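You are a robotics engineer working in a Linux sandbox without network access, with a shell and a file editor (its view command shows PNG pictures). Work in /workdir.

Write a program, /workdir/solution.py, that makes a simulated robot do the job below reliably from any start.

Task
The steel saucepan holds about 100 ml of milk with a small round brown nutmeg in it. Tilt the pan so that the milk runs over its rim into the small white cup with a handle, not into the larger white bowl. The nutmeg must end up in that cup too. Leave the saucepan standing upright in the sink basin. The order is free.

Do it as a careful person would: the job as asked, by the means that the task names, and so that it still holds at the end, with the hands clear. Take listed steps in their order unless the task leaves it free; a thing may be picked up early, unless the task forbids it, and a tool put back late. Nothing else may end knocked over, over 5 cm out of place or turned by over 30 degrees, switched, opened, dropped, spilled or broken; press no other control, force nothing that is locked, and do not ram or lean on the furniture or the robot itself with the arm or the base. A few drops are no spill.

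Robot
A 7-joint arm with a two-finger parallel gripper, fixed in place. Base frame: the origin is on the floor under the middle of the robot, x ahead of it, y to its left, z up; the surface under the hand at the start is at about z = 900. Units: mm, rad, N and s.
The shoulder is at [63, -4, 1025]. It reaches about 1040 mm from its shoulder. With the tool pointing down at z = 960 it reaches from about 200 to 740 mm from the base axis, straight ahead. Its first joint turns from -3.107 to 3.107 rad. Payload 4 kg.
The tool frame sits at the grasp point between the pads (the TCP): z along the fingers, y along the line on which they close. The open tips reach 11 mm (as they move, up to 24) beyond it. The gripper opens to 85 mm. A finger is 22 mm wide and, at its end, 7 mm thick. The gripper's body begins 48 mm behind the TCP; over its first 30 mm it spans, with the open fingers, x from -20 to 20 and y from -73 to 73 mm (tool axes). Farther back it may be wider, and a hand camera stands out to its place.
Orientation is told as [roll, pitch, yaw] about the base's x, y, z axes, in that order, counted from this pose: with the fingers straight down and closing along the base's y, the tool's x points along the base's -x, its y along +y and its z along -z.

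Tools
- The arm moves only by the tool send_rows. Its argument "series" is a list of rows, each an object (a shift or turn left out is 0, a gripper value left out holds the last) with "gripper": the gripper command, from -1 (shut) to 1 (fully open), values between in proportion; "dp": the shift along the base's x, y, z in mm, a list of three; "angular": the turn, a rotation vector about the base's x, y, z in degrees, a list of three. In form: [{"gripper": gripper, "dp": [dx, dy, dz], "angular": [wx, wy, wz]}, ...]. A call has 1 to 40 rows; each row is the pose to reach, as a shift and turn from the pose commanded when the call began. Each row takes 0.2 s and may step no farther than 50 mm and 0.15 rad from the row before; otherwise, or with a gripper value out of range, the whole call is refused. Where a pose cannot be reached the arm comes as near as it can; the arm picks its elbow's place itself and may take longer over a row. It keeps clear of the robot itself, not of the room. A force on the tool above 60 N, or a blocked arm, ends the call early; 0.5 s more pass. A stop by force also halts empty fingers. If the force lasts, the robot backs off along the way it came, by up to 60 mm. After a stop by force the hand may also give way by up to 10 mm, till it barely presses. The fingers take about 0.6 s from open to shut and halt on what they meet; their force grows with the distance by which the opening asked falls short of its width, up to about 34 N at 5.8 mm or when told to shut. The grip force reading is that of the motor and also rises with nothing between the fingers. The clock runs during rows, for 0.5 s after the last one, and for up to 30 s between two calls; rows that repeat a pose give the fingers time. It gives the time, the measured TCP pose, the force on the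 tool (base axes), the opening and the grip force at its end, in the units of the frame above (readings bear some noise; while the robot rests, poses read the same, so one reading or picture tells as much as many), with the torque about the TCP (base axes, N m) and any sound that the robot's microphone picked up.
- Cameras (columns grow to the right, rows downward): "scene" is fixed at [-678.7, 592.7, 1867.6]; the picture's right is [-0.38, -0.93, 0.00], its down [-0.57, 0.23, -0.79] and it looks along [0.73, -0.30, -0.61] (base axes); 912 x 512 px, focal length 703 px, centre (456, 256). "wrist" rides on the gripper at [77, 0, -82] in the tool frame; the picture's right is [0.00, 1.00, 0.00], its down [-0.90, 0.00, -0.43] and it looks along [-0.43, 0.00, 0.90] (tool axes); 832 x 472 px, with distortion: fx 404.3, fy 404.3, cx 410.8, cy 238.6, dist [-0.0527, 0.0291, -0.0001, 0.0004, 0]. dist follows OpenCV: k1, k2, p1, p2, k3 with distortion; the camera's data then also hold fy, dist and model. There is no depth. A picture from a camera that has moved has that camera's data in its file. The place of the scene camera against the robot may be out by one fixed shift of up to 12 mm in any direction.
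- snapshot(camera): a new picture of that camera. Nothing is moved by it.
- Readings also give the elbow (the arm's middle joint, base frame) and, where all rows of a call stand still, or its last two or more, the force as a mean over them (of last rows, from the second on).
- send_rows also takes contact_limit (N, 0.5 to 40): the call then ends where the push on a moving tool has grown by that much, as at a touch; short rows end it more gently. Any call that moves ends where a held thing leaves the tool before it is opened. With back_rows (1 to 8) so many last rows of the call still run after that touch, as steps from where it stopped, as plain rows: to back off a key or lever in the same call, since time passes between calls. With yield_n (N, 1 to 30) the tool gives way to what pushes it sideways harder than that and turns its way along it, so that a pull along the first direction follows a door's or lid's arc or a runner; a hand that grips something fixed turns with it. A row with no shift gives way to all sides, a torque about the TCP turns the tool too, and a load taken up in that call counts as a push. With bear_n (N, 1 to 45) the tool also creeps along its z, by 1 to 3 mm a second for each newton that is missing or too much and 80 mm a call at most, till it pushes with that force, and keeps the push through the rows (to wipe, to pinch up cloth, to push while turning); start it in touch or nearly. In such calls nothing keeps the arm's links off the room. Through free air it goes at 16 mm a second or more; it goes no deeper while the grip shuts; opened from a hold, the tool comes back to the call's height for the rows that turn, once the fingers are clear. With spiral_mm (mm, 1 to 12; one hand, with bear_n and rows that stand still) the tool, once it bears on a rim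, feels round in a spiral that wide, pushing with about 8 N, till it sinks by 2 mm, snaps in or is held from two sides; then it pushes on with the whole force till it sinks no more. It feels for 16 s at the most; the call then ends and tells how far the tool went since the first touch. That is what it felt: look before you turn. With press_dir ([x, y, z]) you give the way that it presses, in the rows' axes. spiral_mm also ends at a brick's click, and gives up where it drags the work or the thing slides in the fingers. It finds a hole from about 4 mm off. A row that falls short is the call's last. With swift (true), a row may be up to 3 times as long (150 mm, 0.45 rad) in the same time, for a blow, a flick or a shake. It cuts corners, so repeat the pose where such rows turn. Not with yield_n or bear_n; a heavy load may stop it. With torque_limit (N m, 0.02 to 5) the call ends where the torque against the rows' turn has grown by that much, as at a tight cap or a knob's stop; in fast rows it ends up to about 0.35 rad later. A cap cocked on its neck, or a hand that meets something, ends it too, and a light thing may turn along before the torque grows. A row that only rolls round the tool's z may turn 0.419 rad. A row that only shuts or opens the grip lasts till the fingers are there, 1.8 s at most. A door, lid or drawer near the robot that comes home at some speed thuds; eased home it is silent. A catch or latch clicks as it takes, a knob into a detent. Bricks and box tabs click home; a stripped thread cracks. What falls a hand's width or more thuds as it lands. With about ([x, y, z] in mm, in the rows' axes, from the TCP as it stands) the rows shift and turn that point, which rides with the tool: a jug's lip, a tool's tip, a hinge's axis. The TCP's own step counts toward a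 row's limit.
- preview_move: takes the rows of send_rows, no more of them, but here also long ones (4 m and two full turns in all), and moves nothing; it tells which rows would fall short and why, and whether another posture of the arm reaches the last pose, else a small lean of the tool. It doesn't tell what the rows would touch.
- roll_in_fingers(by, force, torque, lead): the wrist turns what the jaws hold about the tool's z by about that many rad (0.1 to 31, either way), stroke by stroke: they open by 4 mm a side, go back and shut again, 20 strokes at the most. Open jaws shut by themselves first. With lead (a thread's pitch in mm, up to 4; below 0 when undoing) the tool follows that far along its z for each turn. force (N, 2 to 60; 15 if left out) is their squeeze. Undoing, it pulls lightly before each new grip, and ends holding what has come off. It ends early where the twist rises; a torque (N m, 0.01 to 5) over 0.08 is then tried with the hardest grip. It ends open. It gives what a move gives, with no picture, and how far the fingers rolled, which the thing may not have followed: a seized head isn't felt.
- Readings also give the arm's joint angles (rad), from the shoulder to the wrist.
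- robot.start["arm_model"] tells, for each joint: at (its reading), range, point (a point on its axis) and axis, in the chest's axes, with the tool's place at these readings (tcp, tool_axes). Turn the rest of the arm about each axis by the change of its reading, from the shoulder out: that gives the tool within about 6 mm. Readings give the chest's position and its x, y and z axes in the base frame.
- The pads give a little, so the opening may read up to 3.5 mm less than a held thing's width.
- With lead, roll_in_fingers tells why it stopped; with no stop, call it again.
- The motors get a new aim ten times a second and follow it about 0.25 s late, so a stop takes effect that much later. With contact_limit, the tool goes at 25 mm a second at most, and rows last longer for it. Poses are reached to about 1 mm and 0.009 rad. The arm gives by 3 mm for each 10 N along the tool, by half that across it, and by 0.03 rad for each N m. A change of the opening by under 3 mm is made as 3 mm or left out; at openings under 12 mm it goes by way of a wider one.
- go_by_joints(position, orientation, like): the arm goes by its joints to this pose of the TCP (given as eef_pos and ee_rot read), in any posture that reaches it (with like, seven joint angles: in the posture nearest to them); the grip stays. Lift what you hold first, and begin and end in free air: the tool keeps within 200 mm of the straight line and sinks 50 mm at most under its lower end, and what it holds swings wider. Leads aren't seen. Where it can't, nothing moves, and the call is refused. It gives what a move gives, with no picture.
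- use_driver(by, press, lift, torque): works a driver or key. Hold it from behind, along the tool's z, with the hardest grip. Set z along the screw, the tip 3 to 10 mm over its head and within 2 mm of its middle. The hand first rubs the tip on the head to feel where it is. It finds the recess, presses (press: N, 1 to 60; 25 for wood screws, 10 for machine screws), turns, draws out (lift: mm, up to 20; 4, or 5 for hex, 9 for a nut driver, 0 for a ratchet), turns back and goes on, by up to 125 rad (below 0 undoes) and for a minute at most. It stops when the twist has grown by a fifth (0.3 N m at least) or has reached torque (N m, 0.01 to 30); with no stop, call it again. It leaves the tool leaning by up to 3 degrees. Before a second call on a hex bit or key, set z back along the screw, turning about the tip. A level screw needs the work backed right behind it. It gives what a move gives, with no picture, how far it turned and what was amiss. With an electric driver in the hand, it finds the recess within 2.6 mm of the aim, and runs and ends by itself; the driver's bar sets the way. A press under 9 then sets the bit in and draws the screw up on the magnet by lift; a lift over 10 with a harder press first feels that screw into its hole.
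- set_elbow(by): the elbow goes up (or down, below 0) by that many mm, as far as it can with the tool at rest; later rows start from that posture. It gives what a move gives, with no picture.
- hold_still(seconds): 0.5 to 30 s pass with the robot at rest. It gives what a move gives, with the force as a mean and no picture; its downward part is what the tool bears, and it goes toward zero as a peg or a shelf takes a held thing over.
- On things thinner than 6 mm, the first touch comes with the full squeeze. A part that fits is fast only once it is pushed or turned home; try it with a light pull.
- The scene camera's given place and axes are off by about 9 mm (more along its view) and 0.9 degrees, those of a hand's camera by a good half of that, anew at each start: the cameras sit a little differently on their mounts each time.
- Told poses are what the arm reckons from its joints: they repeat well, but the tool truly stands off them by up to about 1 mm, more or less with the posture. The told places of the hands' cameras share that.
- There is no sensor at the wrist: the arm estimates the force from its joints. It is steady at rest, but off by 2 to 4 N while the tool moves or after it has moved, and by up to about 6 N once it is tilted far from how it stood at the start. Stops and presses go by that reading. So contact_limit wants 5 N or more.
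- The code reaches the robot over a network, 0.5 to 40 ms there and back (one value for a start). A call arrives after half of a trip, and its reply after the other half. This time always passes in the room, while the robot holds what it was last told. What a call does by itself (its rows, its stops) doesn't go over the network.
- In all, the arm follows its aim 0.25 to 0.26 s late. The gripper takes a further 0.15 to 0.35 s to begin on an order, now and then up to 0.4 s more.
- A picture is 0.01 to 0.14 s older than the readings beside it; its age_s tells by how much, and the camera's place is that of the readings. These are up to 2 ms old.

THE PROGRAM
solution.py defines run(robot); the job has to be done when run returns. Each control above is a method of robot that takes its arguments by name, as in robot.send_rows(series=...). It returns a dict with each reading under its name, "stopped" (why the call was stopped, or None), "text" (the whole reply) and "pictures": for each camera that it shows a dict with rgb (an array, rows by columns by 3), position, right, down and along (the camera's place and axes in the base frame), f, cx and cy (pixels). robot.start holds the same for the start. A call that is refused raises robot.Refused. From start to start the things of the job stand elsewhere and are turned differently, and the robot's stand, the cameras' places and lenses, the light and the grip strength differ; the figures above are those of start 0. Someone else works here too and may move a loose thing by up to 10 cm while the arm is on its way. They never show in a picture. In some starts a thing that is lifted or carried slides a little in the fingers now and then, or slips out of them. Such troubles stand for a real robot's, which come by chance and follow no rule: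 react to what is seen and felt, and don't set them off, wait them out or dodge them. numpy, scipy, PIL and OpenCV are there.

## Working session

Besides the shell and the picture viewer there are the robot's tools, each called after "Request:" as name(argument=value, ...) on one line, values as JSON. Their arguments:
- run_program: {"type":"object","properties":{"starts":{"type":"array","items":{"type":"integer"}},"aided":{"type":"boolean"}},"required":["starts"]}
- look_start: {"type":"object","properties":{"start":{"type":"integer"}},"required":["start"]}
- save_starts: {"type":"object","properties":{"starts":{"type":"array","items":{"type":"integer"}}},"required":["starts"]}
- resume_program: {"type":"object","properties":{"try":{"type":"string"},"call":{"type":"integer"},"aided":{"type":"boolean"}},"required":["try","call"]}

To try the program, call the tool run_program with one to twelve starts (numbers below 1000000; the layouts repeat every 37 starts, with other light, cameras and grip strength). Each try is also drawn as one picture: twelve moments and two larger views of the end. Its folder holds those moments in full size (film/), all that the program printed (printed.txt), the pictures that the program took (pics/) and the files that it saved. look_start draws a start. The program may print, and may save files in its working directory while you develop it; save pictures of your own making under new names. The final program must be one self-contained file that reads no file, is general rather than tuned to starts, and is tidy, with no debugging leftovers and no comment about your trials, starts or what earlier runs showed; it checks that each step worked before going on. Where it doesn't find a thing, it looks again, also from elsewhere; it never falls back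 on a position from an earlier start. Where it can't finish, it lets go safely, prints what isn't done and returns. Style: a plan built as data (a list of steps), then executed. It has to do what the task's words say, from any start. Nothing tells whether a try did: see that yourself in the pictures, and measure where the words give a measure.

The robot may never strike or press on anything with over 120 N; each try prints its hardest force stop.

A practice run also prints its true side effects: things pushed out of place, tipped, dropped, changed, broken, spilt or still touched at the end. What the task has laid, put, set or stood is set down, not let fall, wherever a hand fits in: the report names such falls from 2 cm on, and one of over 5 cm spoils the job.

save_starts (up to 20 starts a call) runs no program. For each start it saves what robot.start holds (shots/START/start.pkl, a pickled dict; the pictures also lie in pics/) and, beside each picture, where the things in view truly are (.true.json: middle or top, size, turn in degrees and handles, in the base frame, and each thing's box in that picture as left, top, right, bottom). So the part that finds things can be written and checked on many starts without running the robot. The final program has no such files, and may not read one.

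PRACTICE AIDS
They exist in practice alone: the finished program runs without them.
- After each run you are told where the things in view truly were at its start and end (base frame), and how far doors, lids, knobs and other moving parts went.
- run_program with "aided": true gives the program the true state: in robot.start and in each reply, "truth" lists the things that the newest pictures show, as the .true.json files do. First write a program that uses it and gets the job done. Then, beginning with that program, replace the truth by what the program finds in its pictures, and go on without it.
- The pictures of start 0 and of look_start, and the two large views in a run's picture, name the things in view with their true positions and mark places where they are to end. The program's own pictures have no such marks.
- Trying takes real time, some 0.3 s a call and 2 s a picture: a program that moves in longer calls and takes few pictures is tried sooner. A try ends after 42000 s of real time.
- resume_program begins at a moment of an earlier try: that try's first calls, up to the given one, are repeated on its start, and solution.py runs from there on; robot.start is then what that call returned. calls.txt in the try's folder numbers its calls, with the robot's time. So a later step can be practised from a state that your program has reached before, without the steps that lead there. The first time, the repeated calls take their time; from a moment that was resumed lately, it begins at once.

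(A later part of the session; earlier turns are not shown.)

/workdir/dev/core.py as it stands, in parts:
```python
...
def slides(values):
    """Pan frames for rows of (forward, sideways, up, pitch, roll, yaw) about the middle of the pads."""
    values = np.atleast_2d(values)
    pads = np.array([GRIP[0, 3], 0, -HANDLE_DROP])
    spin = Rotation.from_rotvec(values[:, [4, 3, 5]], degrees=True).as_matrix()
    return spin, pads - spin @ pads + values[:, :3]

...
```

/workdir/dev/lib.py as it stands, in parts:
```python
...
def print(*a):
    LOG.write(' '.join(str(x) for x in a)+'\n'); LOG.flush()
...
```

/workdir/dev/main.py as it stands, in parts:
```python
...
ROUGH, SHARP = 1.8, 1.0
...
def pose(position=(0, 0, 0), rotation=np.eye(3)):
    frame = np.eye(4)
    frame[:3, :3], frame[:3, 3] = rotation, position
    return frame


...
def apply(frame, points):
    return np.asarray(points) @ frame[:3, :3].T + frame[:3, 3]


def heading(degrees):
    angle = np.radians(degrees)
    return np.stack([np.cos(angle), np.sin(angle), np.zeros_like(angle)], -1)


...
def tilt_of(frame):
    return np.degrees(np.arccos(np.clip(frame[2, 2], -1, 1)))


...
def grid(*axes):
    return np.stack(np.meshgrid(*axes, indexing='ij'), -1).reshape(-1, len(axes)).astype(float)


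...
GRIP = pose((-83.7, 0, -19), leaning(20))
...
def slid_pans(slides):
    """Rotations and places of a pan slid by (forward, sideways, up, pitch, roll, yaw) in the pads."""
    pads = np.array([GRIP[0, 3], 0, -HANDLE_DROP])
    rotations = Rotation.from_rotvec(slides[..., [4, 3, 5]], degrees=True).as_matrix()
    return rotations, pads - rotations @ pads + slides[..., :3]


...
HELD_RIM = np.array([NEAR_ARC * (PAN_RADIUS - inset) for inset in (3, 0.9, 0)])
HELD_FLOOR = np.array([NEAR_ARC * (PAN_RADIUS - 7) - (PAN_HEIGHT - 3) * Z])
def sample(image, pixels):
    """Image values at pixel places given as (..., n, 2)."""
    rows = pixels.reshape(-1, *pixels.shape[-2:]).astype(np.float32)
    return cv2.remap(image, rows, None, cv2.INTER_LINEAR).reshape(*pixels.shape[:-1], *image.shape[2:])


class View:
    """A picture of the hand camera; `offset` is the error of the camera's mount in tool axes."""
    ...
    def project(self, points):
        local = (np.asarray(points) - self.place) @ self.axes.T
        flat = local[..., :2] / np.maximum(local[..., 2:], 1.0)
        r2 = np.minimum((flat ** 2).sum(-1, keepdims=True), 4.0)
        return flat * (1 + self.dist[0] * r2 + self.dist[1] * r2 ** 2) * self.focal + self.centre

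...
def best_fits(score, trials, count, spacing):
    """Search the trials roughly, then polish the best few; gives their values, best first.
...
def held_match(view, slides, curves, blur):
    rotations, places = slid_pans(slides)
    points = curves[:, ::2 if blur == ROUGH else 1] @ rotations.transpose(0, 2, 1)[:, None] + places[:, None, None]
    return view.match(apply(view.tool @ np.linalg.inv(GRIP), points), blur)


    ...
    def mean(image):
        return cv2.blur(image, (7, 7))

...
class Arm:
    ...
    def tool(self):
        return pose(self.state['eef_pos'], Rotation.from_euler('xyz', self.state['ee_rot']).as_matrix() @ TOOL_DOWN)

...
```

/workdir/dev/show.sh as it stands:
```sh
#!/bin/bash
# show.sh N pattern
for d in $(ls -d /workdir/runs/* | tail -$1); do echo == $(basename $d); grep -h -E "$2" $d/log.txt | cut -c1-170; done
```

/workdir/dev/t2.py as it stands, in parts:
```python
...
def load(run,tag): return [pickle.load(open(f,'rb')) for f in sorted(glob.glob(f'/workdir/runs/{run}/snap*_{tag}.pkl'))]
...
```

Request:
run_program(starts=[4,26,29], aided=true)

```text
start 4: the program ran to its end; ended at 144 s after 77 calls; force stops 0; side effects: none; picture: runs/010_start4/film.png
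truly, at the start (base frame, mm): saucepan middle [350.0, 130.0, 940.0], turned 180.0 degrees; cup middle [476.0, -127.0, 935.0], turned -2.0 degrees; sink bowl inside top [490.0, 490.0, 732.0], turned -90.0 degrees; nutmeg middle [421.0, 130.0, 913.0], turned -90.0 degrees; soap dispenser pump middle [590.0, -10.0, 1058.0], slid to -0.0 (shut 0.0, open 13.0); soap dispenser middle [590.0, -20.0, 968.0], turned -90.0 degrees; bowl middle [550.0, -271.0, 949.0], turned -90.0 degrees; glass middle [535.0, -370.0, 964.0], turned -90.0 degrees; lid middle [650.0, 90.0, 984.0], turned -90.0 degrees; honey jar middle [650.0, 90.0, 944.0], turned -90.0 degrees; draining tray middle [610.0, -355.0, 917.0], turned -90.0 degrees
truly, at the end (base frame, mm): saucepan middle [470.0, 487.0, 772.0], turned -111.0 degrees; cup middle [476.0, -127.0, 935.0], turned -2.0 degrees; sink bowl inside top [490.0, 490.0, 732.0], turned -90.0 degrees; soap dispenser pump middle [590.0, -10.0, 1058.0], slid to -0.0 (shut 0.0, open 13.0); bowl middle [550.0, -271.0, 949.0], turned -90.0 degrees; soap dispenser middle [590.0, -20.0, 968.0], turned -90.0 degrees; glass middle [535.0, -370.0, 964.0], turned -90.0 degrees; lid middle [650.0, 90.0, 984.0], turned -90.0 degrees; draining tray middle [610.0, -355.0, 917.0], turned -90.0 degrees; honey jar middle [650.0, 90.0, 944.0], turned -90.0 degrees; glass middle [665.0, -370.0, 964.0], turned -90.0 degrees; glass middle [535.0, -455.0, 964.0], turned -90.0 degrees; glass middle [665.0, -455.0, 964.0], turned -90.0 degrees; sponge middle [650.0, 200.0, 916.0]
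truly, parts that move: soap dispenser pump slides from 0 (shut) to 13 (open) mm: -0 at the start, -0 to -0 on the way, -0 at the end; tap spout turns from 0 (shut) to 60 (open) degrees: 0 at the start, 0 to 0 on the way, 0 at the end; tap lever turns from 0 (shut) to 40 (open) degrees: 0 at the start, 0 to 0 on the way, 0 at the end; hob power key slides from 0 (shut) to 2 (open) mm: -0 at the start, -0 to -0 on the way, -0 at the end
Done: the milk and the nutmeg are poured, and the pan stands in the sink.

start 26: the program ran to its end; ended at 151 s after 81 calls; force stops 0; side effects: none; picture: runs/010_start26/film.png
truly, at the start (base frame, mm): saucepan middle [300.0, 230.0, 940.0], turned 180.0 degrees; cup middle [308.0, -32.0, 935.0], turned 28.0 degrees; sink bowl inside top [440.0, 590.0, 732.0], turned -90.0 degrees; nutmeg middle [372.0, 230.0, 913.0], turned -90.0 degrees; soap dispenser pump middle [540.0, 90.0, 1058.0], slid to -0.0 (shut 0.0, open 13.0); soap dispenser middle [540.0, 80.0, 968.0], turned -90.0 degrees; lid middle [600.0, 190.0, 984.0], turned -90.0 degrees; honey jar middle [600.0, 190.0, 944.0], turned -90.0 degrees; bowl middle [500.0, -171.0, 949.0], turned -90.0 degrees; sponge middle [600.0, 300.0, 916.0]
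truly, at the end (base frame, mm): saucepan middle [423.0, 586.0, 772.0], turned -110.0 degrees; cup middle [308.0, -32.0, 935.0], turned 28.0 degrees; sink bowl inside top [440.0, 590.0, 732.0], turned -90.0 degrees; soap dispenser pump middle [540.0, 90.0, 1058.0], slid to -0.0 (shut 0.0, open 13.0); bowl middle [500.0, -171.0, 949.0], turned -90.0 degrees; soap dispenser middle [540.0, 80.0, 968.0], turned -90.0 degrees; glass middle [485.0, -270.0, 964.0], turned -90.0 degrees; hob power key middle [130.0, -364.0, 906.0], slid to -0.0 (shut 0.0, open 2.0); glass middle [485.0, -355.0, 964.0], turned -90.0 degrees; draining tray middle [560.0, -255.0, 917.0], turned -90.0 degrees; lid middle [600.0, 190.0, 984.0], turned -90.0 degrees; hob minus key middle [102.0, -393.0, 906.0], slid to -0.0 (shut 0.0, open 2.0); honey jar middle [600.0, 190.0, 944.0], turned -90.0 degrees
truly, parts that move: soap dispenser pump slides from 0 (shut) to 13 (open) mm: -0 at the start, -0 to -0 on the way, -0 at the end; hob power key slides from 0 (shut) to 2 (open) mm: -0 at the start, -0 to -0 on the way, -0 at the end; tap spout turns from 0 (shut) to 60 (open) degrees: 0 at the start, 0 to 0 on the way, 0 at the end; tap lever turns from 0 (shut) to 40 (open) degrees: 0 at the start, 0 to 0 on the way, 0 at the end; hob minus key slides from 0 (shut) to 2 (open) mm: -0 at the start, -0 to -0 on the way, -0 at the end
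Done: the milk and the nutmeg are poured, and the pan stands in the sink.

start 29: the program ran to its end; ended at 328 s after 235 calls; force stops 0; side effects: white cup tipped; white cup was pushed out of place; picture: runs/010_start29/film.png
truly, at the start (base frame, mm): saucepan middle [300.0, 130.0, 940.0], turned 180.0 degrees; cup middle [442.0, -47.0, 935.0], turned 153.0 degrees; sink bowl inside top [440.0, 490.0, 732.0], turned -90.0 degrees; nutmeg middle [371.0, 130.0, 913.0], turned -90.0 degrees; soap dispenser pump middle [540.0, -10.0, 1058.0], slid to -0.0 (shut 0.0, open 13.0); soap dispenser middle [540.0, -20.0, 968.0], turned -90.0 degrees; bowl middle [500.0, -271.0, 949.0], turned -90.0 degrees; lid middle [600.0, 90.0, 984.0], turned -90.0 degrees; honey jar middle [600.0, 90.0, 944.0], turned -90.0 degrees; glass middle [485.0, -370.0, 964.0], turned -90.0 degrees; draining tray middle [560.0, -355.0, 917.0], turned -90.0 degrees; glass middle [615.0, -370.0, 964.0], turned -90.0 degrees; sponge middle [600.0, 200.0, 916.0]
truly, at the end (base frame, mm): saucepan middle [310.0, 138.0, 940.0], turned 178.0 degrees; cup middle [670.0, -161.0, 936.0], turned -110.0 degrees; sink bowl inside top [440.0, 490.0, 732.0], turned -90.0 degrees; nutmeg middle [378.0, 136.0, 913.0], turned -97.0 degrees; bowl middle [500.0, -271.0, 949.0], turned -90.0 degrees; glass middle [485.0, -370.0, 964.0], turned -90.0 degrees; glass middle [485.0, -455.0, 964.0], turned -90.0 degrees; draining tray middle [560.0, -355.0, 917.0], turned -90.0 degrees; glass middle [615.0, -370.0, 964.0], turned -90.0 degrees; soap dispenser pump middle [540.0, -10.0, 1058.0], slid to -0.0 (shut 0.0, open 13.0); soap dispenser middle [540.0, -20.0, 968.0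], turned -90.0 degrees; glass middle [615.0, -455.0, 964.0], turned -90.0 degrees; lid middle [600.0, 90.0, 984.0], turned -90.0 degrees; honey jar middle [600.0, 90.0, 944.0], turned -90.0 degrees
truly, parts that move: soap dispenser pump slides from 0 (shut) to 13 (open) mm: -0 at the start, -0 to -0 on the way, -0 at the end; tap spout turns from 0 (shut) to 60 (open) degrees: 0 at the start, 0 to 0 on the way, 0 at the end; tap lever turns from 0 (shut) to 40 (open) degrees: 0 at the start, 0 to 0 on the way, 0 at the end; hob power key slides from 0 (shut) to 2 (open) mm: -0 at the start, -0 to -0 on the way, -0 at the end; hob minus key slides from 0 (shut) to 2 (open) mm: -0 at the start, -0 to -0 on the way, -0 at the end
Could not lift the pan: the pan slipped out of the fingers.
Could not check the place of the cup: the cup is not where it was seen.
Could not find the cup: no small white cup is seen.
Could not find the cup: no small white cup is seen.
Could not find the cup: no small white cup is seen.
Could not find the cup: no small white cup is seen.
Not done: find the cup, map the things near the cup, grip the pan, lift the pan, check the place of the cup, bring the lip over the cup, pour the milk, pour the nutmeg, stand the pan in the sink, see the pan upright and empty, see the milk in the cup
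```

```bash
cd /workdir && grep -n "" runs/010_start29/log.txt | sed -n '1,175p' | grep -vE "look [0-9]" | sed -E 's/ q \[[^]]*\]//; s/ F \[/ F[/' | cut -c1-175 | awk '/lift_pan|SLIDE|TROUBLE|ROUTE|MOVED|STEP|ELBOW|LOC|stopped/ || NR>95'
```

```text
3:STEP get_ready 9.3 cpu 0.01 offset [0.0, 0.0, 0.0] cuperr None
8:LOC find_pan pan [368.4, 132.7, 988.4] [0.75, 0.73] ok
10:STEP find_pan 11.9 cpu 0.58 offset [0.0, 0.0, 0.0] cuperr None
13:LOC calibrate pan [366.5, 129.5, 990.0] [0.71] ok
16:LOC calibrate pan [369.2, 134.1, 990.7] [0.67] ok
19:LOC calibrate pan [366.0, 132.5, 989.7] [0.67] ok
20:STEP calibrate 25.4 cpu 0.38 offset [-2.7, 1.6, 10.1] cuperr None
25:LOC find_sink sink [440.8, 493.7, 894.0] [0.67, 0.7] ok
26:STEP find_sink 29.7 cpu 1.05 offset [-2.7, 1.6, 10.1] cuperr None
31:LOC find_cup cup [455.5, -54.5, 971.0] [0.75, 0.79] ok
35:LOC find_cup cup [456.2, -51.7, 971.0] [0.63] ok
36:STEP find_cup 36.9 cpu 0.58 offset [-2.7, 1.6, 10.1] cuperr [0.4, 2.4]
47:STEP map_clutter 44.7 cpu 2.46 offset [-2.7, 1.6, 10.1] cuperr [0.4, 2.4]
50:LOC grip_pan pan [368.9, 130.9, 980.0] [0.68] ok
55:LOC grip_pan pan [368.7, 130.3, 979.5] [0.5] ok
58:LOC grip_pan pan [369.9, 130.6, 981.0] [0.48] ok
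63:STEP grip_pan 62.2 cpu 0.55 offset [-3.3, 2.6, 10.9] cuperr [0.4, 2.4]
65:  st 65.9 rows4 [291.1, 131.7, 1002.5] [0.002, 0.353, 3.136] F[-0.4, 0.6, 1.2] w 0.0 el [-13.1, -68.1, 1434.0] stopped in row 4: the held thing left the tool; the commanded
66:TROUBLE lift_pan the pan slipped out of the fingers
71:STEP get_ready 73.4 cpu 0.03 offset [-3.3, 2.6, 10.9] cuperr [0.4, 2.4]
74:MOVED find_pan 74.5 saucepan [304.0, 132.0, 940.0] 179.0 [305.0, 137.0, 940.0] 178.0
77:LOC find_pan pan [375.5, 135.3, 977.2] [0.74, 0.72] ok
79:STEP find_pan 76.2 cpu 0.62 offset [-3.3, 2.6, 10.9] cuperr [0.4, 2.4]
84:LOC find_cup cup [454.7, -54.9, 971.0] [0.78, 0.79] ok
88:LOC find_cup cup [455.0, -51.5, 971.0] [0.65] ok
89:STEP find_cup 82.3 cpu 0.74 offset [-3.3, 2.6, 10.9] cuperr [-0.8, 2.5]
100:STEP map_clutter 90.2 cpu 2.35 offset [-3.3, 2.6, 10.9] cuperr [-0.8, 2.5]
103:LOC grip_pan pan [373.7, 135.0, 980.0] [0.74] ok
108:LOC grip_pan pan [373.1, 135.5, 980.5] [0.51] ok
111:LOC grip_pan pan [374.6, 134.1, 979.9] [0.47] ok
116:STEP grip_pan 107.4 cpu 0.48 offset [-3.2, 2.5, 10.3] cuperr [-0.8, 2.5]
120:SLIDE lift_pan [0.0, 0.0, 0.7, 0.3, -0.2, 0.1] 0.58
121:STEP lift_pan 110.7 cpu 0.52 offset [-3.2, 2.5, 10.3] cuperr [-0.8, 2.5]
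122:ROUTE via [397.0, -121.0, 1022.0] 3 to [576.0, -136.0, 1022.0] 20 [56.0, 200.0, 44.0, 1.0, 125.0] 2.76
125:MOVED check_cup 120.9 cup [442.0, -47.0, 935.0] 153.0 [675.0, -142.0, 950.0] -117.0
126:SLIDE check_cup [1.3, 0.1, 5.0, 3.8, 0.1, -0.1] 0.71
127:LOC check_cup cup [471.4, -54.5, 971.0] [0.27] NO
128:TROUBLE check_cup the cup is not where it was seen
129:ROUTE via [438.0, -122.0, 1022.0] 14 to [378.0, 134.0, 1022.0] -2 [45.0, 215.0, 59.0, 2.0, 119.0] 3.07
132:MOVED let_go 131.0 cup [675.0, -142.0, 950.0] -117.0 [670.0, -161.0, 936.0] -110.0
133:SLIDE let_go [3.3, -0.0, -1.1, 10.1, 0.2, 0.0] 0.66
134:  st 132.9 rows4 [292.7, 138.3, 979.6] [0.008, 0.533, 3.095] F[-1.1, -1.6, -2.5] w 21.7 el [-84.2, 4.9, 1420.0] 
136:SLIDE let_go [3.5, 0.1, -1.1, 10.3, -0.1, 0.1] 0.63
137:  st 134.5 rows3 [291.5, 138.1, 977.0] [-0.003, 0.529, 3.099] F[-0.8, -0.3, -3.5] w 21.7 el [-82.9, 2.0, 1419.9] 
138:  st 137.2 rows18 [292.0, 138.5, 963.3] [-0.002, 0.531, 3.099] F[-0.8, -1.9, 0.2] w 21.7 el [-74.1, 11.9, 1424.0] stopped in row 11: the force on the tool changed by as mu
139:  st 138.5 rows2 [292.0, 138.5, 963.3] [-0.002, 0.531, 3.099] F[-0.8, -1.4, 2.5] w 55.2 el [-74.1, 11.9, 1424.0] 
140:  st 140.4 rows7 [266.9, 139.0, 1006.2] [-0.002, 0.531, 3.098] F[-1.2, -0.5, 2.1] w 55.2 el [-123.9, -18.9, 1403.0] 
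141:  st 141.8 rows2 [266.9, 138.9, 1006.3] [-0.002, 0.531, 3.098] F[-1.3, -0.2, 2.1] w 85.2 el [-124.1, -20.0, 1402.9] 
142:  st 144.1 rows9 [267.2, 138.9, 1130.1] [-0.003, 0.531, 3.099] F[-0.7, -1.4, 1.3] w 85.2 el [-143.1, -40.1, 1391.0] 
143:  st 145.0 rows2 [267.2, 139.0, 1129.8] [-0.002, 0.531, 3.099] F[-0.8, -1.4, 1.2] w 85.2 el [-143.1, -40.1, 1391.0] 
144:  st 146.0 rows2 [267.2, 139.0, 1129.9] [-0.002, 0.531, 3.098] F[-0.8, -1.5, 1.3] w 85.2 el [-143.1, -40.1, 1391.0] 
145:  st 148.2 ('position', [365.80284304334094, 70.00000000000001, 1222.8386522290727]) [366.2, 69.3, 1222.7] [-0.005, 0.444, -3.14] F[-0.6, -1.1, 1.8] w 85.2 el [-64.1, -4.0
146:STEP get_ready 148.2 cpu 0.0 offset [-3.2, 2.5, 10.3] cuperr [-220.3, 94.9]
147:  st 149.3 rows3 [390.8, 96.1, 1222.5] [0.003, 0.448, 3.136] F[-3.1, -1.6, 1.2] w 85.2 el [-32.8, -4.9, 1435.0] 
149:MOVED find_pan 149.3 saucepan [310.0, 138.0, 957.0] 177.0 [310.0, 138.0, 940.0] 178.0
150:  st 150.7 rows4 [340.2, 44.8, 1223.0] [0.007, 0.443, -3.135] F[-0.6, 0.3, 1.7] w 85.2 el [-90.9, -4.2, 1417.2] 
152:LOC find_pan pan [379.8, 136.8, 975.5] [0.77, 0.72] ok
153:HANDLE -2.0
154:STEP find_pan 150.7 cpu 0.62 offset [-3.2, 2.5, 10.3] cuperr [-220.3, 94.9]
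155:  st 152.6 rows4 [390.8, 95.0, 1222.9] [-0.003, 0.443, -3.14] F[-2.4, 0.1, 2.9] w 85.2 el [-33.0, -5.1, 1435.0] 
157:  st 154.0 rows4 [341.1, 45.0, 1223.2] [-0.009, 0.448, 3.133] F[-0.1, 1.7, 2.2] w 85.2 el [-91.9, -3.8, 1417.1] 
159:LOC find_cup cup [480.2, -241.0, 971.0] [0.43, 0.39] NO
160:LOC find_cup cup [281.9, 99.6, 971.0] [0.41, 0.4] NO
161:LOC find_cup cup [533.6, -21.9, 971.0] [0.4, 0.4] NO
162:  st 156.3 rows6 [330.8, -65.8, 1222.9] [0.004, 0.445, 3.14] F[0.0, 1.8, 2.0] w 85.2 el [-99.0, -6.0, 1414.2] 
164:  st 157.7 rows4 [280.3, -114.9, 1222.4] [0.003, 0.445, -3.134] F[-1.2, -0.3, 1.8] w 85.2 el [-131.1, -8.8, 1400.1] 
166:LOC find_cup cup [508.1, -420.8, 971.0] [0.62, 0.58] ok
167:WHITE True [117.0, 108.5, 111.5] 81.0
168:  st 161.8 rows15 [473.9, -420.3, 1123.6] [0.002, 0.448, -3.14] F[-0.2, -1.1, 3.3] w 85.2 el [264.0, -115.9, 1373.9] 
170:LOC find_cup cup [486.8, -433.4, 971.0] [0.26] NO
171:LOC find_cup cup [476.3, -252.9, 971.0] [0.44, 0.41] NO
172:LOC find_cup cup [400.6, 109.0, 971.0] [0.44, 0.38] NO
173:  st 167.8 rows26 [410.3, 315.3, 1223.0] [-0.002, 0.445, 3.14] F[-0.9, -1.8, 1.4] w 85.2 el [111.0, 56.1, 1438.9] 
175:  st 169.2 rows4 [361.0, 264.8, 1222.7] [-0.005, 0.447, 3.14] F[-0.2, 1.6, 0.6] w 85.2 el [67.0, 0.0, 1445.9] 
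```

View /workdir/runs/010_start29/film.png

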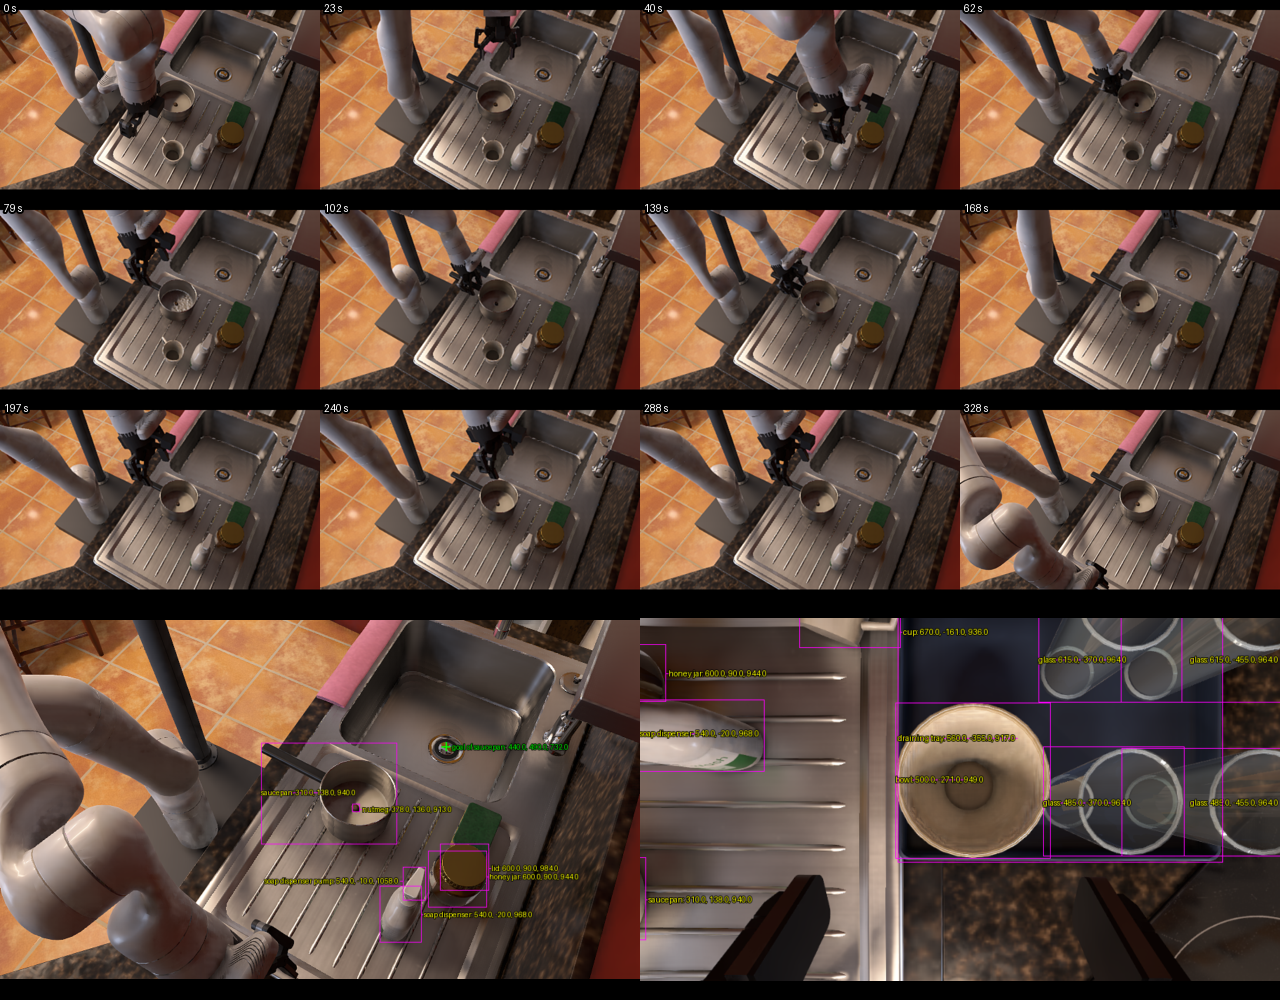

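```bash
cd /workdir/dev && cat > t3.py <<'E'
import pickle,glob,sys,numpy as np
exec(open('main.py').read())
run=sys.argv[1]
cl=np.load(f'../runs/{run}/clutter.npy')
print(len(cl)); near=cl[cl[:,0]<500]; near=near[near[:,1]>-190]
print(np.unique((near/10).round()*10,axis=0,return_counts=True))
S=[pickle.load(open(f,'rb')) for f in sorted(glob.glob(f'../runs/{run}/snap*_map_clutter.pkl'))][-5:]
v=View(S[-1],pose(S[-1]['p'],S[-1]['R']),S[-1]['offset']); im=v.rgb.copy()
for p in v.project(near): cv2.circle(im,tuple(int(x) for x in p),1,(255,0,0),-1)
cv2.imwrite('m.png',im[:,:,::-1])
E
python3 t3.py 010_start29; ./show.sh 3 "ROUTE|POUR|ELBOW|SLIDE|LOC (grip|check)|STEP check_cup" | head -60
```

```text
6046
(array([[ 370.,  -10., 1080.],
       [ 370.,   -0., 1080.],
       [ 370.,   10., 1080.],
       [ 380., -140., 1000.],
       [ 390., -140., 1000.],
       [ 400., -140., 1000.],
       [ 420., -150., 1020.],
       [ 420., -140., 1020.],
       [ 430., -140., 1020.]]), array([31, 32, 12,  8, 12,  2,  1, 10,  6]))
== 010_start26
ELBOW 44.17 time: 44.2 eef_pos: [260.6, -39.0, 1123.6] ee_rot: [0.0, 0.445, 3.14] ft_force: [-1.9, -1.1, -0.8] wrist_torque: [0.19, -0.11, 0.23] gripper_width: 85.1 grasp
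LOC grip_pan pan [370.3, 229.0, 980.0] [0.69] ok
LOC grip_pan pan [370.1, 228.5, 979.7] [0.55] ok
LOC grip_pan pan [370.3, 228.6, 980.4] [0.47] ok
SLIDE lift_pan [0.6, 0.1, 2.3, 2.4, 0.2, -0.2] 0.7
ROUTE via [380.0, 195.0, 1022.0] 0 to [383.0, 81.0, 1022.0] 0 [55.0, 209.0, 64.0, 26.0, 122.0] 0.12
SLIDE check_cup [2.0, 0.2, 0.6, 4.3, -0.1, -0.1] 0.77
LOC check_cup cup [296.4, -37.2, 971.0] [0.68] ok
STEP check_cup 77.0 cpu 0.77 offset [-8.9, 1.3, 13.7] cuperr [2.8, 0.4]
POUR [-96.0, 15.0] [213.0, 37.0, 36.0, inf, 106.0] 0.4
ROUTE via [349.0, 134.0, 1011.0] -56 to [313.0, 108.0, 1005.0] -111 [44.0, 99.0, 65.0, 26.0, 106.0] 0.91
SLIDE aim_pan [3.6, 0.2, 3.5, 5.3, 0.3, -0.1] 0.5
SLIDE aim_pan [2.8, 0.7, 1.7, 4.6, 0.5, 0.5] 0.7
SLIDE aim_pan [3.1, 0.6, 1.8, 4.5, 0.5, 0.6] 0.71
SLIDE pour_milk [1.8, 0.4, 1.9, 4.7, 0.8, 0.4] 0.7
SLIDE pour_nutmeg [1.2, 0.7, 0.7, 3.2, 0.3, 0.6] 0.78
SLIDE pour_nutmeg [5.3, 0.5, -2.3, 3.8, -0.0, 1.2] 0.75
ROUTE via [379.0, 377.0, 1011.0] -20 to [445.0, 649.0, 1022.0] 70 [124.0, 100.0, 137.0, 24.0, 104.0] 0.02
ELBOW 78.22 time: 127.1 eef_pos: [415.5, 564.7, 1005.5] ee_rot: [0.002, 0.422, -1.936] ft_force: [-0.7, 0.0, -4.0] wrist_torque: [-0.05, 0.19, 0.05] gripper_width: 21.7 g
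SLIDE stand_in_sink [3.2, 0.3, -3.7, 8.7, -0.1, 0.5] 0.82
SLIDE stand_in_sink [3.1, 0.2, -2.4, 9.9, 0.2, 0.3] 0.75
LOC check_pan pan [445.1, 651.8, 812.0] [0.73] ok
LOC check_milk cup [297.9, -39.6, 971.0] [0.56] ok
== 010_start29
LOC grip_pan pan [368.9, 130.9, 980.0] [0.68] ok
LOC grip_pan pan [368.7, 130.3, 979.5] [0.5] ok
LOC grip_pan pan [369.9, 130.6, 981.0] [0.48] ok
LOC grip_pan pan [373.7, 135.0, 980.0] [0.74] ok
LOC grip_pan pan [373.1, 135.5, 980.5] [0.51] ok
LOC grip_pan pan [374.6, 134.1, 979.9] [0.47] ok
SLIDE lift_pan [0.0, 0.0, 0.7, 0.3, -0.2, 0.1] 0.58
ROUTE via [397.0, -121.0, 1022.0] 3 to [576.0, -136.0, 1022.0] 20 [56.0, 200.0, 44.0, 1.0, 125.0] 2.76
SLIDE check_cup [1.3, 0.1, 5.0, 3.8, 0.1, -0.1] 0.71
LOC check_cup cup [471.4, -54.5, 971.0] [0.27] NO
ROUTE via [438.0, -122.0, 1022.0] 14 to [378.0, 134.0, 1022.0] -2 [45.0, 215.0, 59.0, 2.0, 119.0] 3.07
SLIDE let_go [3.3, -0.0, -1.1, 10.1, 0.2, 0.0] 0.66
SLIDE let_go [3.5, 0.1, -1.1, 10.3, -0.1, 0.1] 0.63
ELBOW 46.41 time: 202.6 eef_pos: [280.9, -113.7, 1222.6] ee_rot: [-0.002, 0.445, 3.142] ft_force: [-1.2, -1.4, 0.1] wrist_torque: [0.05, -0.09, 0.14] gripper_width: 85.2 
ELBOW 47.08 time: 247.4 eef_pos: [281.1, -114.2, 1223.2] ee_rot: [0.007, 0.443, -3.138] ft_force: [-1.1, 0.7, 0.6] wrist_torque: [-0.07, -0.08, 0.18] gripper_width: 85.2 
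ELBOW 45.73 time: 293.5 eef_pos: [280.9, -114.2, 1222.9] ee_rot: [0.004, 0.447, -3.138] ft_force: [-0.8, -0.9, 1.9] wrist_torque: [0.15, 0.04, 0.07] gripper_width: 85.2 g
== 010_start4
LOC grip_pan pan [418.9, 127.7, 980.0] [0.63] ok
LOC grip_pan pan [419.6, 128.2, 978.2] [0.51] ok
LOC grip_pan pan [420.2, 127.5, 980.0] [0.5] ok
SLIDE lift_pan [0.1, -0.1, 2.2, 1.9, -0.3, 0.2] 0.72
ROUTE via [437.0, 115.0, 1022.0] 20 to [449.0, 21.0, 1022.0] 40 [82.0, 207.0, 108.0, 27.0, 123.0] 0.09
SLIDE check_cup [-0.8, 0.0, 2.8, 2.2, -0.4, 0.6] 0.71
LOC check_cup cup [459.5, -127.2, 971.0] [0.69] ok
STEP check_cup 68.0 cpu 0.83 offset [-2.6, -5.7, 2.8] cuperr [0.0, -0.3]
POUR [-95.0, -15.0] [161.0, 34.0, 26.0, 22.0, 101.0] 1.22
ROUTE via [461.0, 20.0, 1013.0] -80 to [474.0, 21.0, 1005.0] -80 [78.0, 145.0, 109.0, 22.0, 105.0] 0.6
SLIDE aim_pan [2.0, 0.2, 3.8, 3.2, -0.1, 0.7] 0.65
SLIDE aim_pan [0.3, 0.2, -5.2, -4.6, -0.4, 0.8] 0.63
SLIDE aim_pan [1.2, 0.1, -0.3, -1.2, -0.0, 0.8] 0.7
SLIDE pour_milk [-0.3, 0.5, -2.3, -3.2, 0.2, 0.9] 0.75
ELBOW 62.1 time: 102.0 eef_pos: [434.4, -176.0, 1116.0] ee_rot: [-2.471, -1.225, -2.431] ft_force: [2.5, 2.9, -4.8] wrist_torque: [-0.12, -0.14, 0.52] gripper_width: 21.5
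SLIDE pour_nutmeg [-0.9, 0.2, -1.4, -2.3, 0.3, 1.2] 0.78
SLIDE pour_nutmeg [1.3, 0.2, -1.4, -0.9, 0.2, 0.6] 0.76
ROUTE via [483.0, 405.0, 1012.0] -5 to [493.0, 552.0, 1022.0] 70 [138.0, 146.0, 231.0, 21.0, 108.0] 0.08
```

View /workdir/dev/m.png

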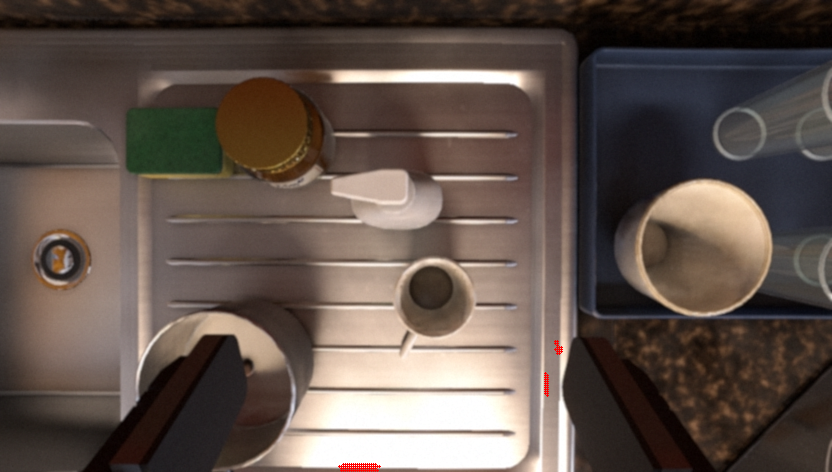

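```bash
cd /workdir/dev && cat > t4.py <<'E'
import pickle,glob,sys,numpy as np
exec(open('main.py').read())
def load(run,tag): return [pickle.load(open(f,'rb')) for f in sorted(glob.glob(f'/workdir/runs/{run}/snap*_{tag}.pkl'))]
C=pickle.load(open('/tmp/cal.pkl','rb')); rows=[]
for r,tag in [('009_start4','shut'),('009_start4','t45'),('009_start4','t55'),('009_start4','t92'),('009_start19','shut'),('009_start19','t55'),('009_start19','oversink')]:
    s=load(r,tag)[0]; v=View(s,pose(s['p'],s['R']),C[r][0]); P=v.tool@np.linalg.inv(GRIP)
    pts=heading(np.arange(80,280,.125))*np.arange(63,74,.1)[:,None,None]
    im=sample(v.rgb,v.project(apply(P,pts))); im=(255*(im/255.)**.6).astype(np.uint8)
    for rr in(67,70): im[int((rr-63)*10),::8]=(0,255,0)
    im[:6,::90]=(255,0,0)
    rows+=[im,np.zeros((4,im.shape[1],3),np.uint8)]
cv2.imwrite('m.png',np.vstack(rows)[:,:,::-1])
E
python3 t4.py
```

```text
(no output)
```

View /workdir/dev/m.png

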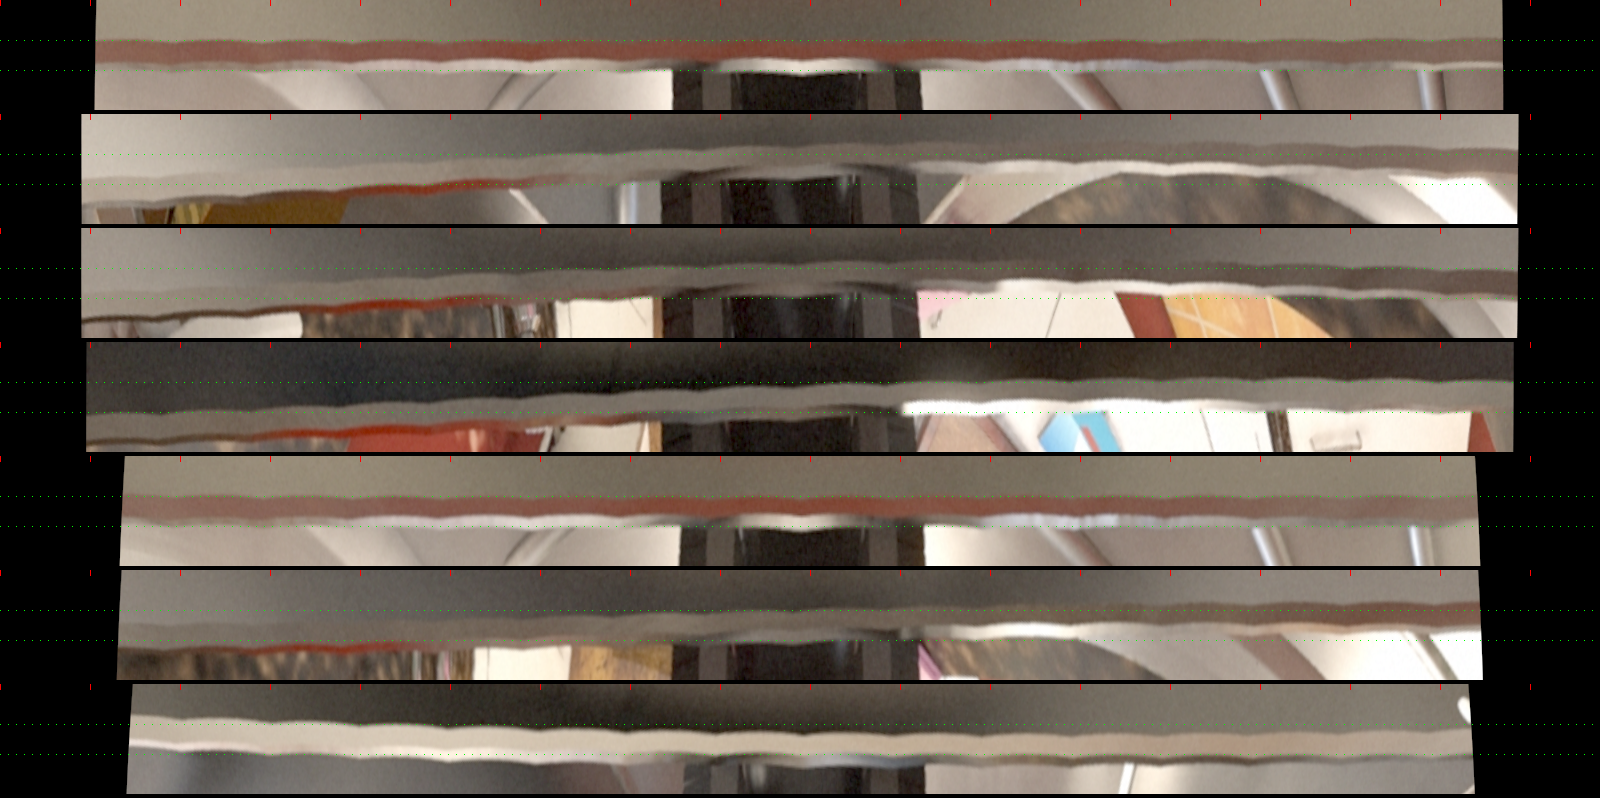

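```bash
cd /workdir/dev && cat > t5.py <<'E'
import pickle,glob,sys,time,numpy as np
from scipy.optimize import least_squares
exec(open('main.py').read())
C=pickle.load(open('/tmp/cal.pkl','rb'))
def true_slide(s):
    t=next((t for t in s['truth'] if t['name']=='saucepan'),None)
    if not t or t['tilt']<30: return None
    nominal=pose(s['p'],s['R'])@np.linalg.inv(GRIP)
    def res(v):
        sp,m=slid_pans(v); P=nominal@pose(m,sp)
        return np.r_[apply(P,(-70,0,-40))-t['centre'],1.5*(tilt_of(P)-t['tilt']),0.5*v[[1,4,5]]]
    return least_squares(res,np.zeros(6)).x
def lip(x):
    sp,m=slid_pans(x); return sp@heading(-25)*70+m
def data(pattern='../runs/0*'):
    for d in sorted(glob.glob(pattern)):
        r=d.split('/')[-1]
        if int(r[:3])<8: continue
        seq=[]
        for f in sorted(glob.glob(d+'/snap*.pkl')):
            s=pickle.load(open(f,'rb'))
            if s['width']>30 or s['width']<15 or s['tag'] in('shut','grip_pan','lookcup','t105','t112','t102','t107','back','mid','oversink','low','down','stand_in_sink','check_cup','let_go'): continue
            seq.append((s['tag'],View(s,pose(s['p'],s['R']),C[r][0] if r in C else s['offset']),true_slide(s)))
        yield r,seq
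def variant(wb=.4,wp=.015,sag=0.0,yaws=(0,),stages=1,n=5,ask=.002):
    def f(view,before):
        def score(slides,blur):
            change=(((slides-before)/(5,0.5,4,10,0.7,1))**2).sum(1); askew=((slides[:,[1,4,5]]/(0.5,0.7,1))**2).sum(1)
            rise=np.maximum(slides[:,2]-0.5,0)**2+np.maximum(-slides[:,3]-0.5,0)**2
            return held_match(view,slides,HELD_RIM,blur)+wb*held_match(view,slides,HELD_FLOOR,ROUGH)-wp*np.log1p(change)-ask*askew-sag*rise
        trials=grid(np.arange(-4,17),[0],np.arange(-15,3,1.5),np.arange(-4,37,2),[0],yaws); trials=trials[np.abs(trials[:,0]-0.3*trials[:,3])<8]
        trials=np.vstack([trials,before+.1])
        if stages==1: x=best_fits(score,trials,n,3)[0]
        else:
            rough=np.concatenate([score(p,ROUGH) for p in np.array_split(trials,len(trials)//2000+1)]); out=[]
            rng=np.random.default_rng(0)
            for _ in range(n):
                x=trials[rough.argmax()]; rough[np.abs(trials-x).max(1)<3]=-1
                cov=np.diag(np.array([1.2,.4,1.5,2,.6,.8])**2)
                for blur in [ROUGH]*2+[SHARP]*6:
                    pop=np.vstack([x,rng.multivariate_normal(x,cov,150)]); sc=score(pop,blur); el=pop[np.argsort(-sc)[:15]]
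                    cov=(el-x).T@(el-x)/15; x=el.mean(0)
                out.append((score(x[None],SHARP)[0],x))
            x=max(out,key=lambda o:o[0])[1]
        return x,held_match(view,x[None],HELD_RIM,SHARP)[0]
    return f
if __name__=='__main__':
  D=list(data())
  for kw in eval(sys.argv[1]):
    f=variant(**kw); E=[]; bad=[]; t0=time.time(); n=0
    for r,seq in D:
        prev=np.zeros(6)
        for tag,v,t in seq:
            prev,sc=f(v,prev); n+=1
            if t is None: continue
            e=lip(prev)-lip(t); E.append(np.r_[e,sc])
            if np.linalg.norm(e)>5.5: bad.append((r,tag,e.round().astype(int).tolist()))
    E=np.array(E); print(kw,len(E),'mean',E.mean(0).round(2),'sd',E.std(0).round(2),'minsc',np.sort(E[:,3])[:3].round(2),round((time.time()-t0)/n,2),'s',bad,flush=True)
E
export OMP_NUM_THREADS=1; (python3 t5.py "[dict(),dict(sag=.005),dict(sag=.005,yaws=(-1.2,0,1.2))]" > /tmp/a.txt & python3 t5.py "[dict(sag=.005,stages=2,n=3),dict(sag=.005,stages=2,n=3,yaws=(-1.2,0,1.2),ask=.001),dict(sag=.005,stages=2,n=3,wb=.8)]" > /tmp/b.txt; wait); cat /tmp/a.txt /tmp/b.txt
```

```text
{} 55 mean [0.68 0.95 0.26 0.72] sd [1.1  2.18 2.5  0.05] minsc [0.59 0.61 0.61] 0.31 s [('009_start26', 't45', [3, 5, -1]), ('009_start26', 't55', [2, 5, 1]), ('009_start26', 't92', [2, 5, 1]), ('009_start26', 't118', [1, 6, 2]), ('009_start27', 't45', [-1, 4, 5]), ('009_start6', 't92', [1, 0, -7])]
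{'sag': 0.005} 55 mean [ 0.72  0.79 -0.    0.72] sd [1.02 2.25 2.07 0.05] minsc [0.59 0.61 0.62] 0.28 s [('009_start6', 't92', [1, 0, -6])]
{'sag': 0.005, 'yaws': (-1.2, 0, 1.2)} 55 mean [0.69 0.84 0.19 0.72] sd [1.08 2.33 2.33 0.05] minsc [0.59 0.61 0.62] 0.52 s [('009_start26', 't118', [1, 5, 2]), ('009_start6', 't92', [1, 0, -6]), ('009_start6', 't118', [2, -3, -4]), ('010_start26', 'aim_pan', [3, 3, -4])]
{'sag': 0.005, 'stages': 2, 'n': 3} 55 mean [0.65 0.84 0.33 0.72] sd [1.05 2.37 2.12 0.05] minsc [0.6  0.61 0.61] 0.27 s [('009_start26', 't45', [2, 5, 2]), ('009_start26', 't55', [2, 5, 2]), ('009_start26', 't92', [1, 5, 1]), ('009_start26', 't118', [1, 5, 2]), ('009_start6', 't92', [1, -1, -6])]
{'sag': 0.005, 'stages': 2, 'n': 3, 'yaws': (-1.2, 0, 1.2), 'ask': 0.001} 55 mean [0.65 0.87 0.32 0.72] sd [1.07 2.32 2.17 0.05] minsc [0.6  0.61 0.61] 0.42 s [('009_start26', 't45', [2, 5, 2]), ('009_start26', 't55', [2, 5, 2]), ('009_start26', 't92', [1, 5, 1]), ('009_start26', 't118', [1, 5, 2]), ('009_start6', 't92', [1, -1, -6])]
{'sag': 0.005, 'stages': 2, 'n': 3, 'wb': 0.8} 55 mean [0.62 0.64 0.15 0.72] sd [1.06 2.36 2.43 0.05] minsc [0.58 0.6  0.61] 0.28 s [('009_start26', 't45', [2, 5, 3]), ('009_start26', 't55', [2, 5, 1]), ('009_start26', 't92', [1, 5, 1]), ('009_start34', 't45', [2, -4, -4]), ('009_start6', 't92', [1, -1, -6]), ('010_start26', 'aim_pan', [2, 3, -4])]
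```

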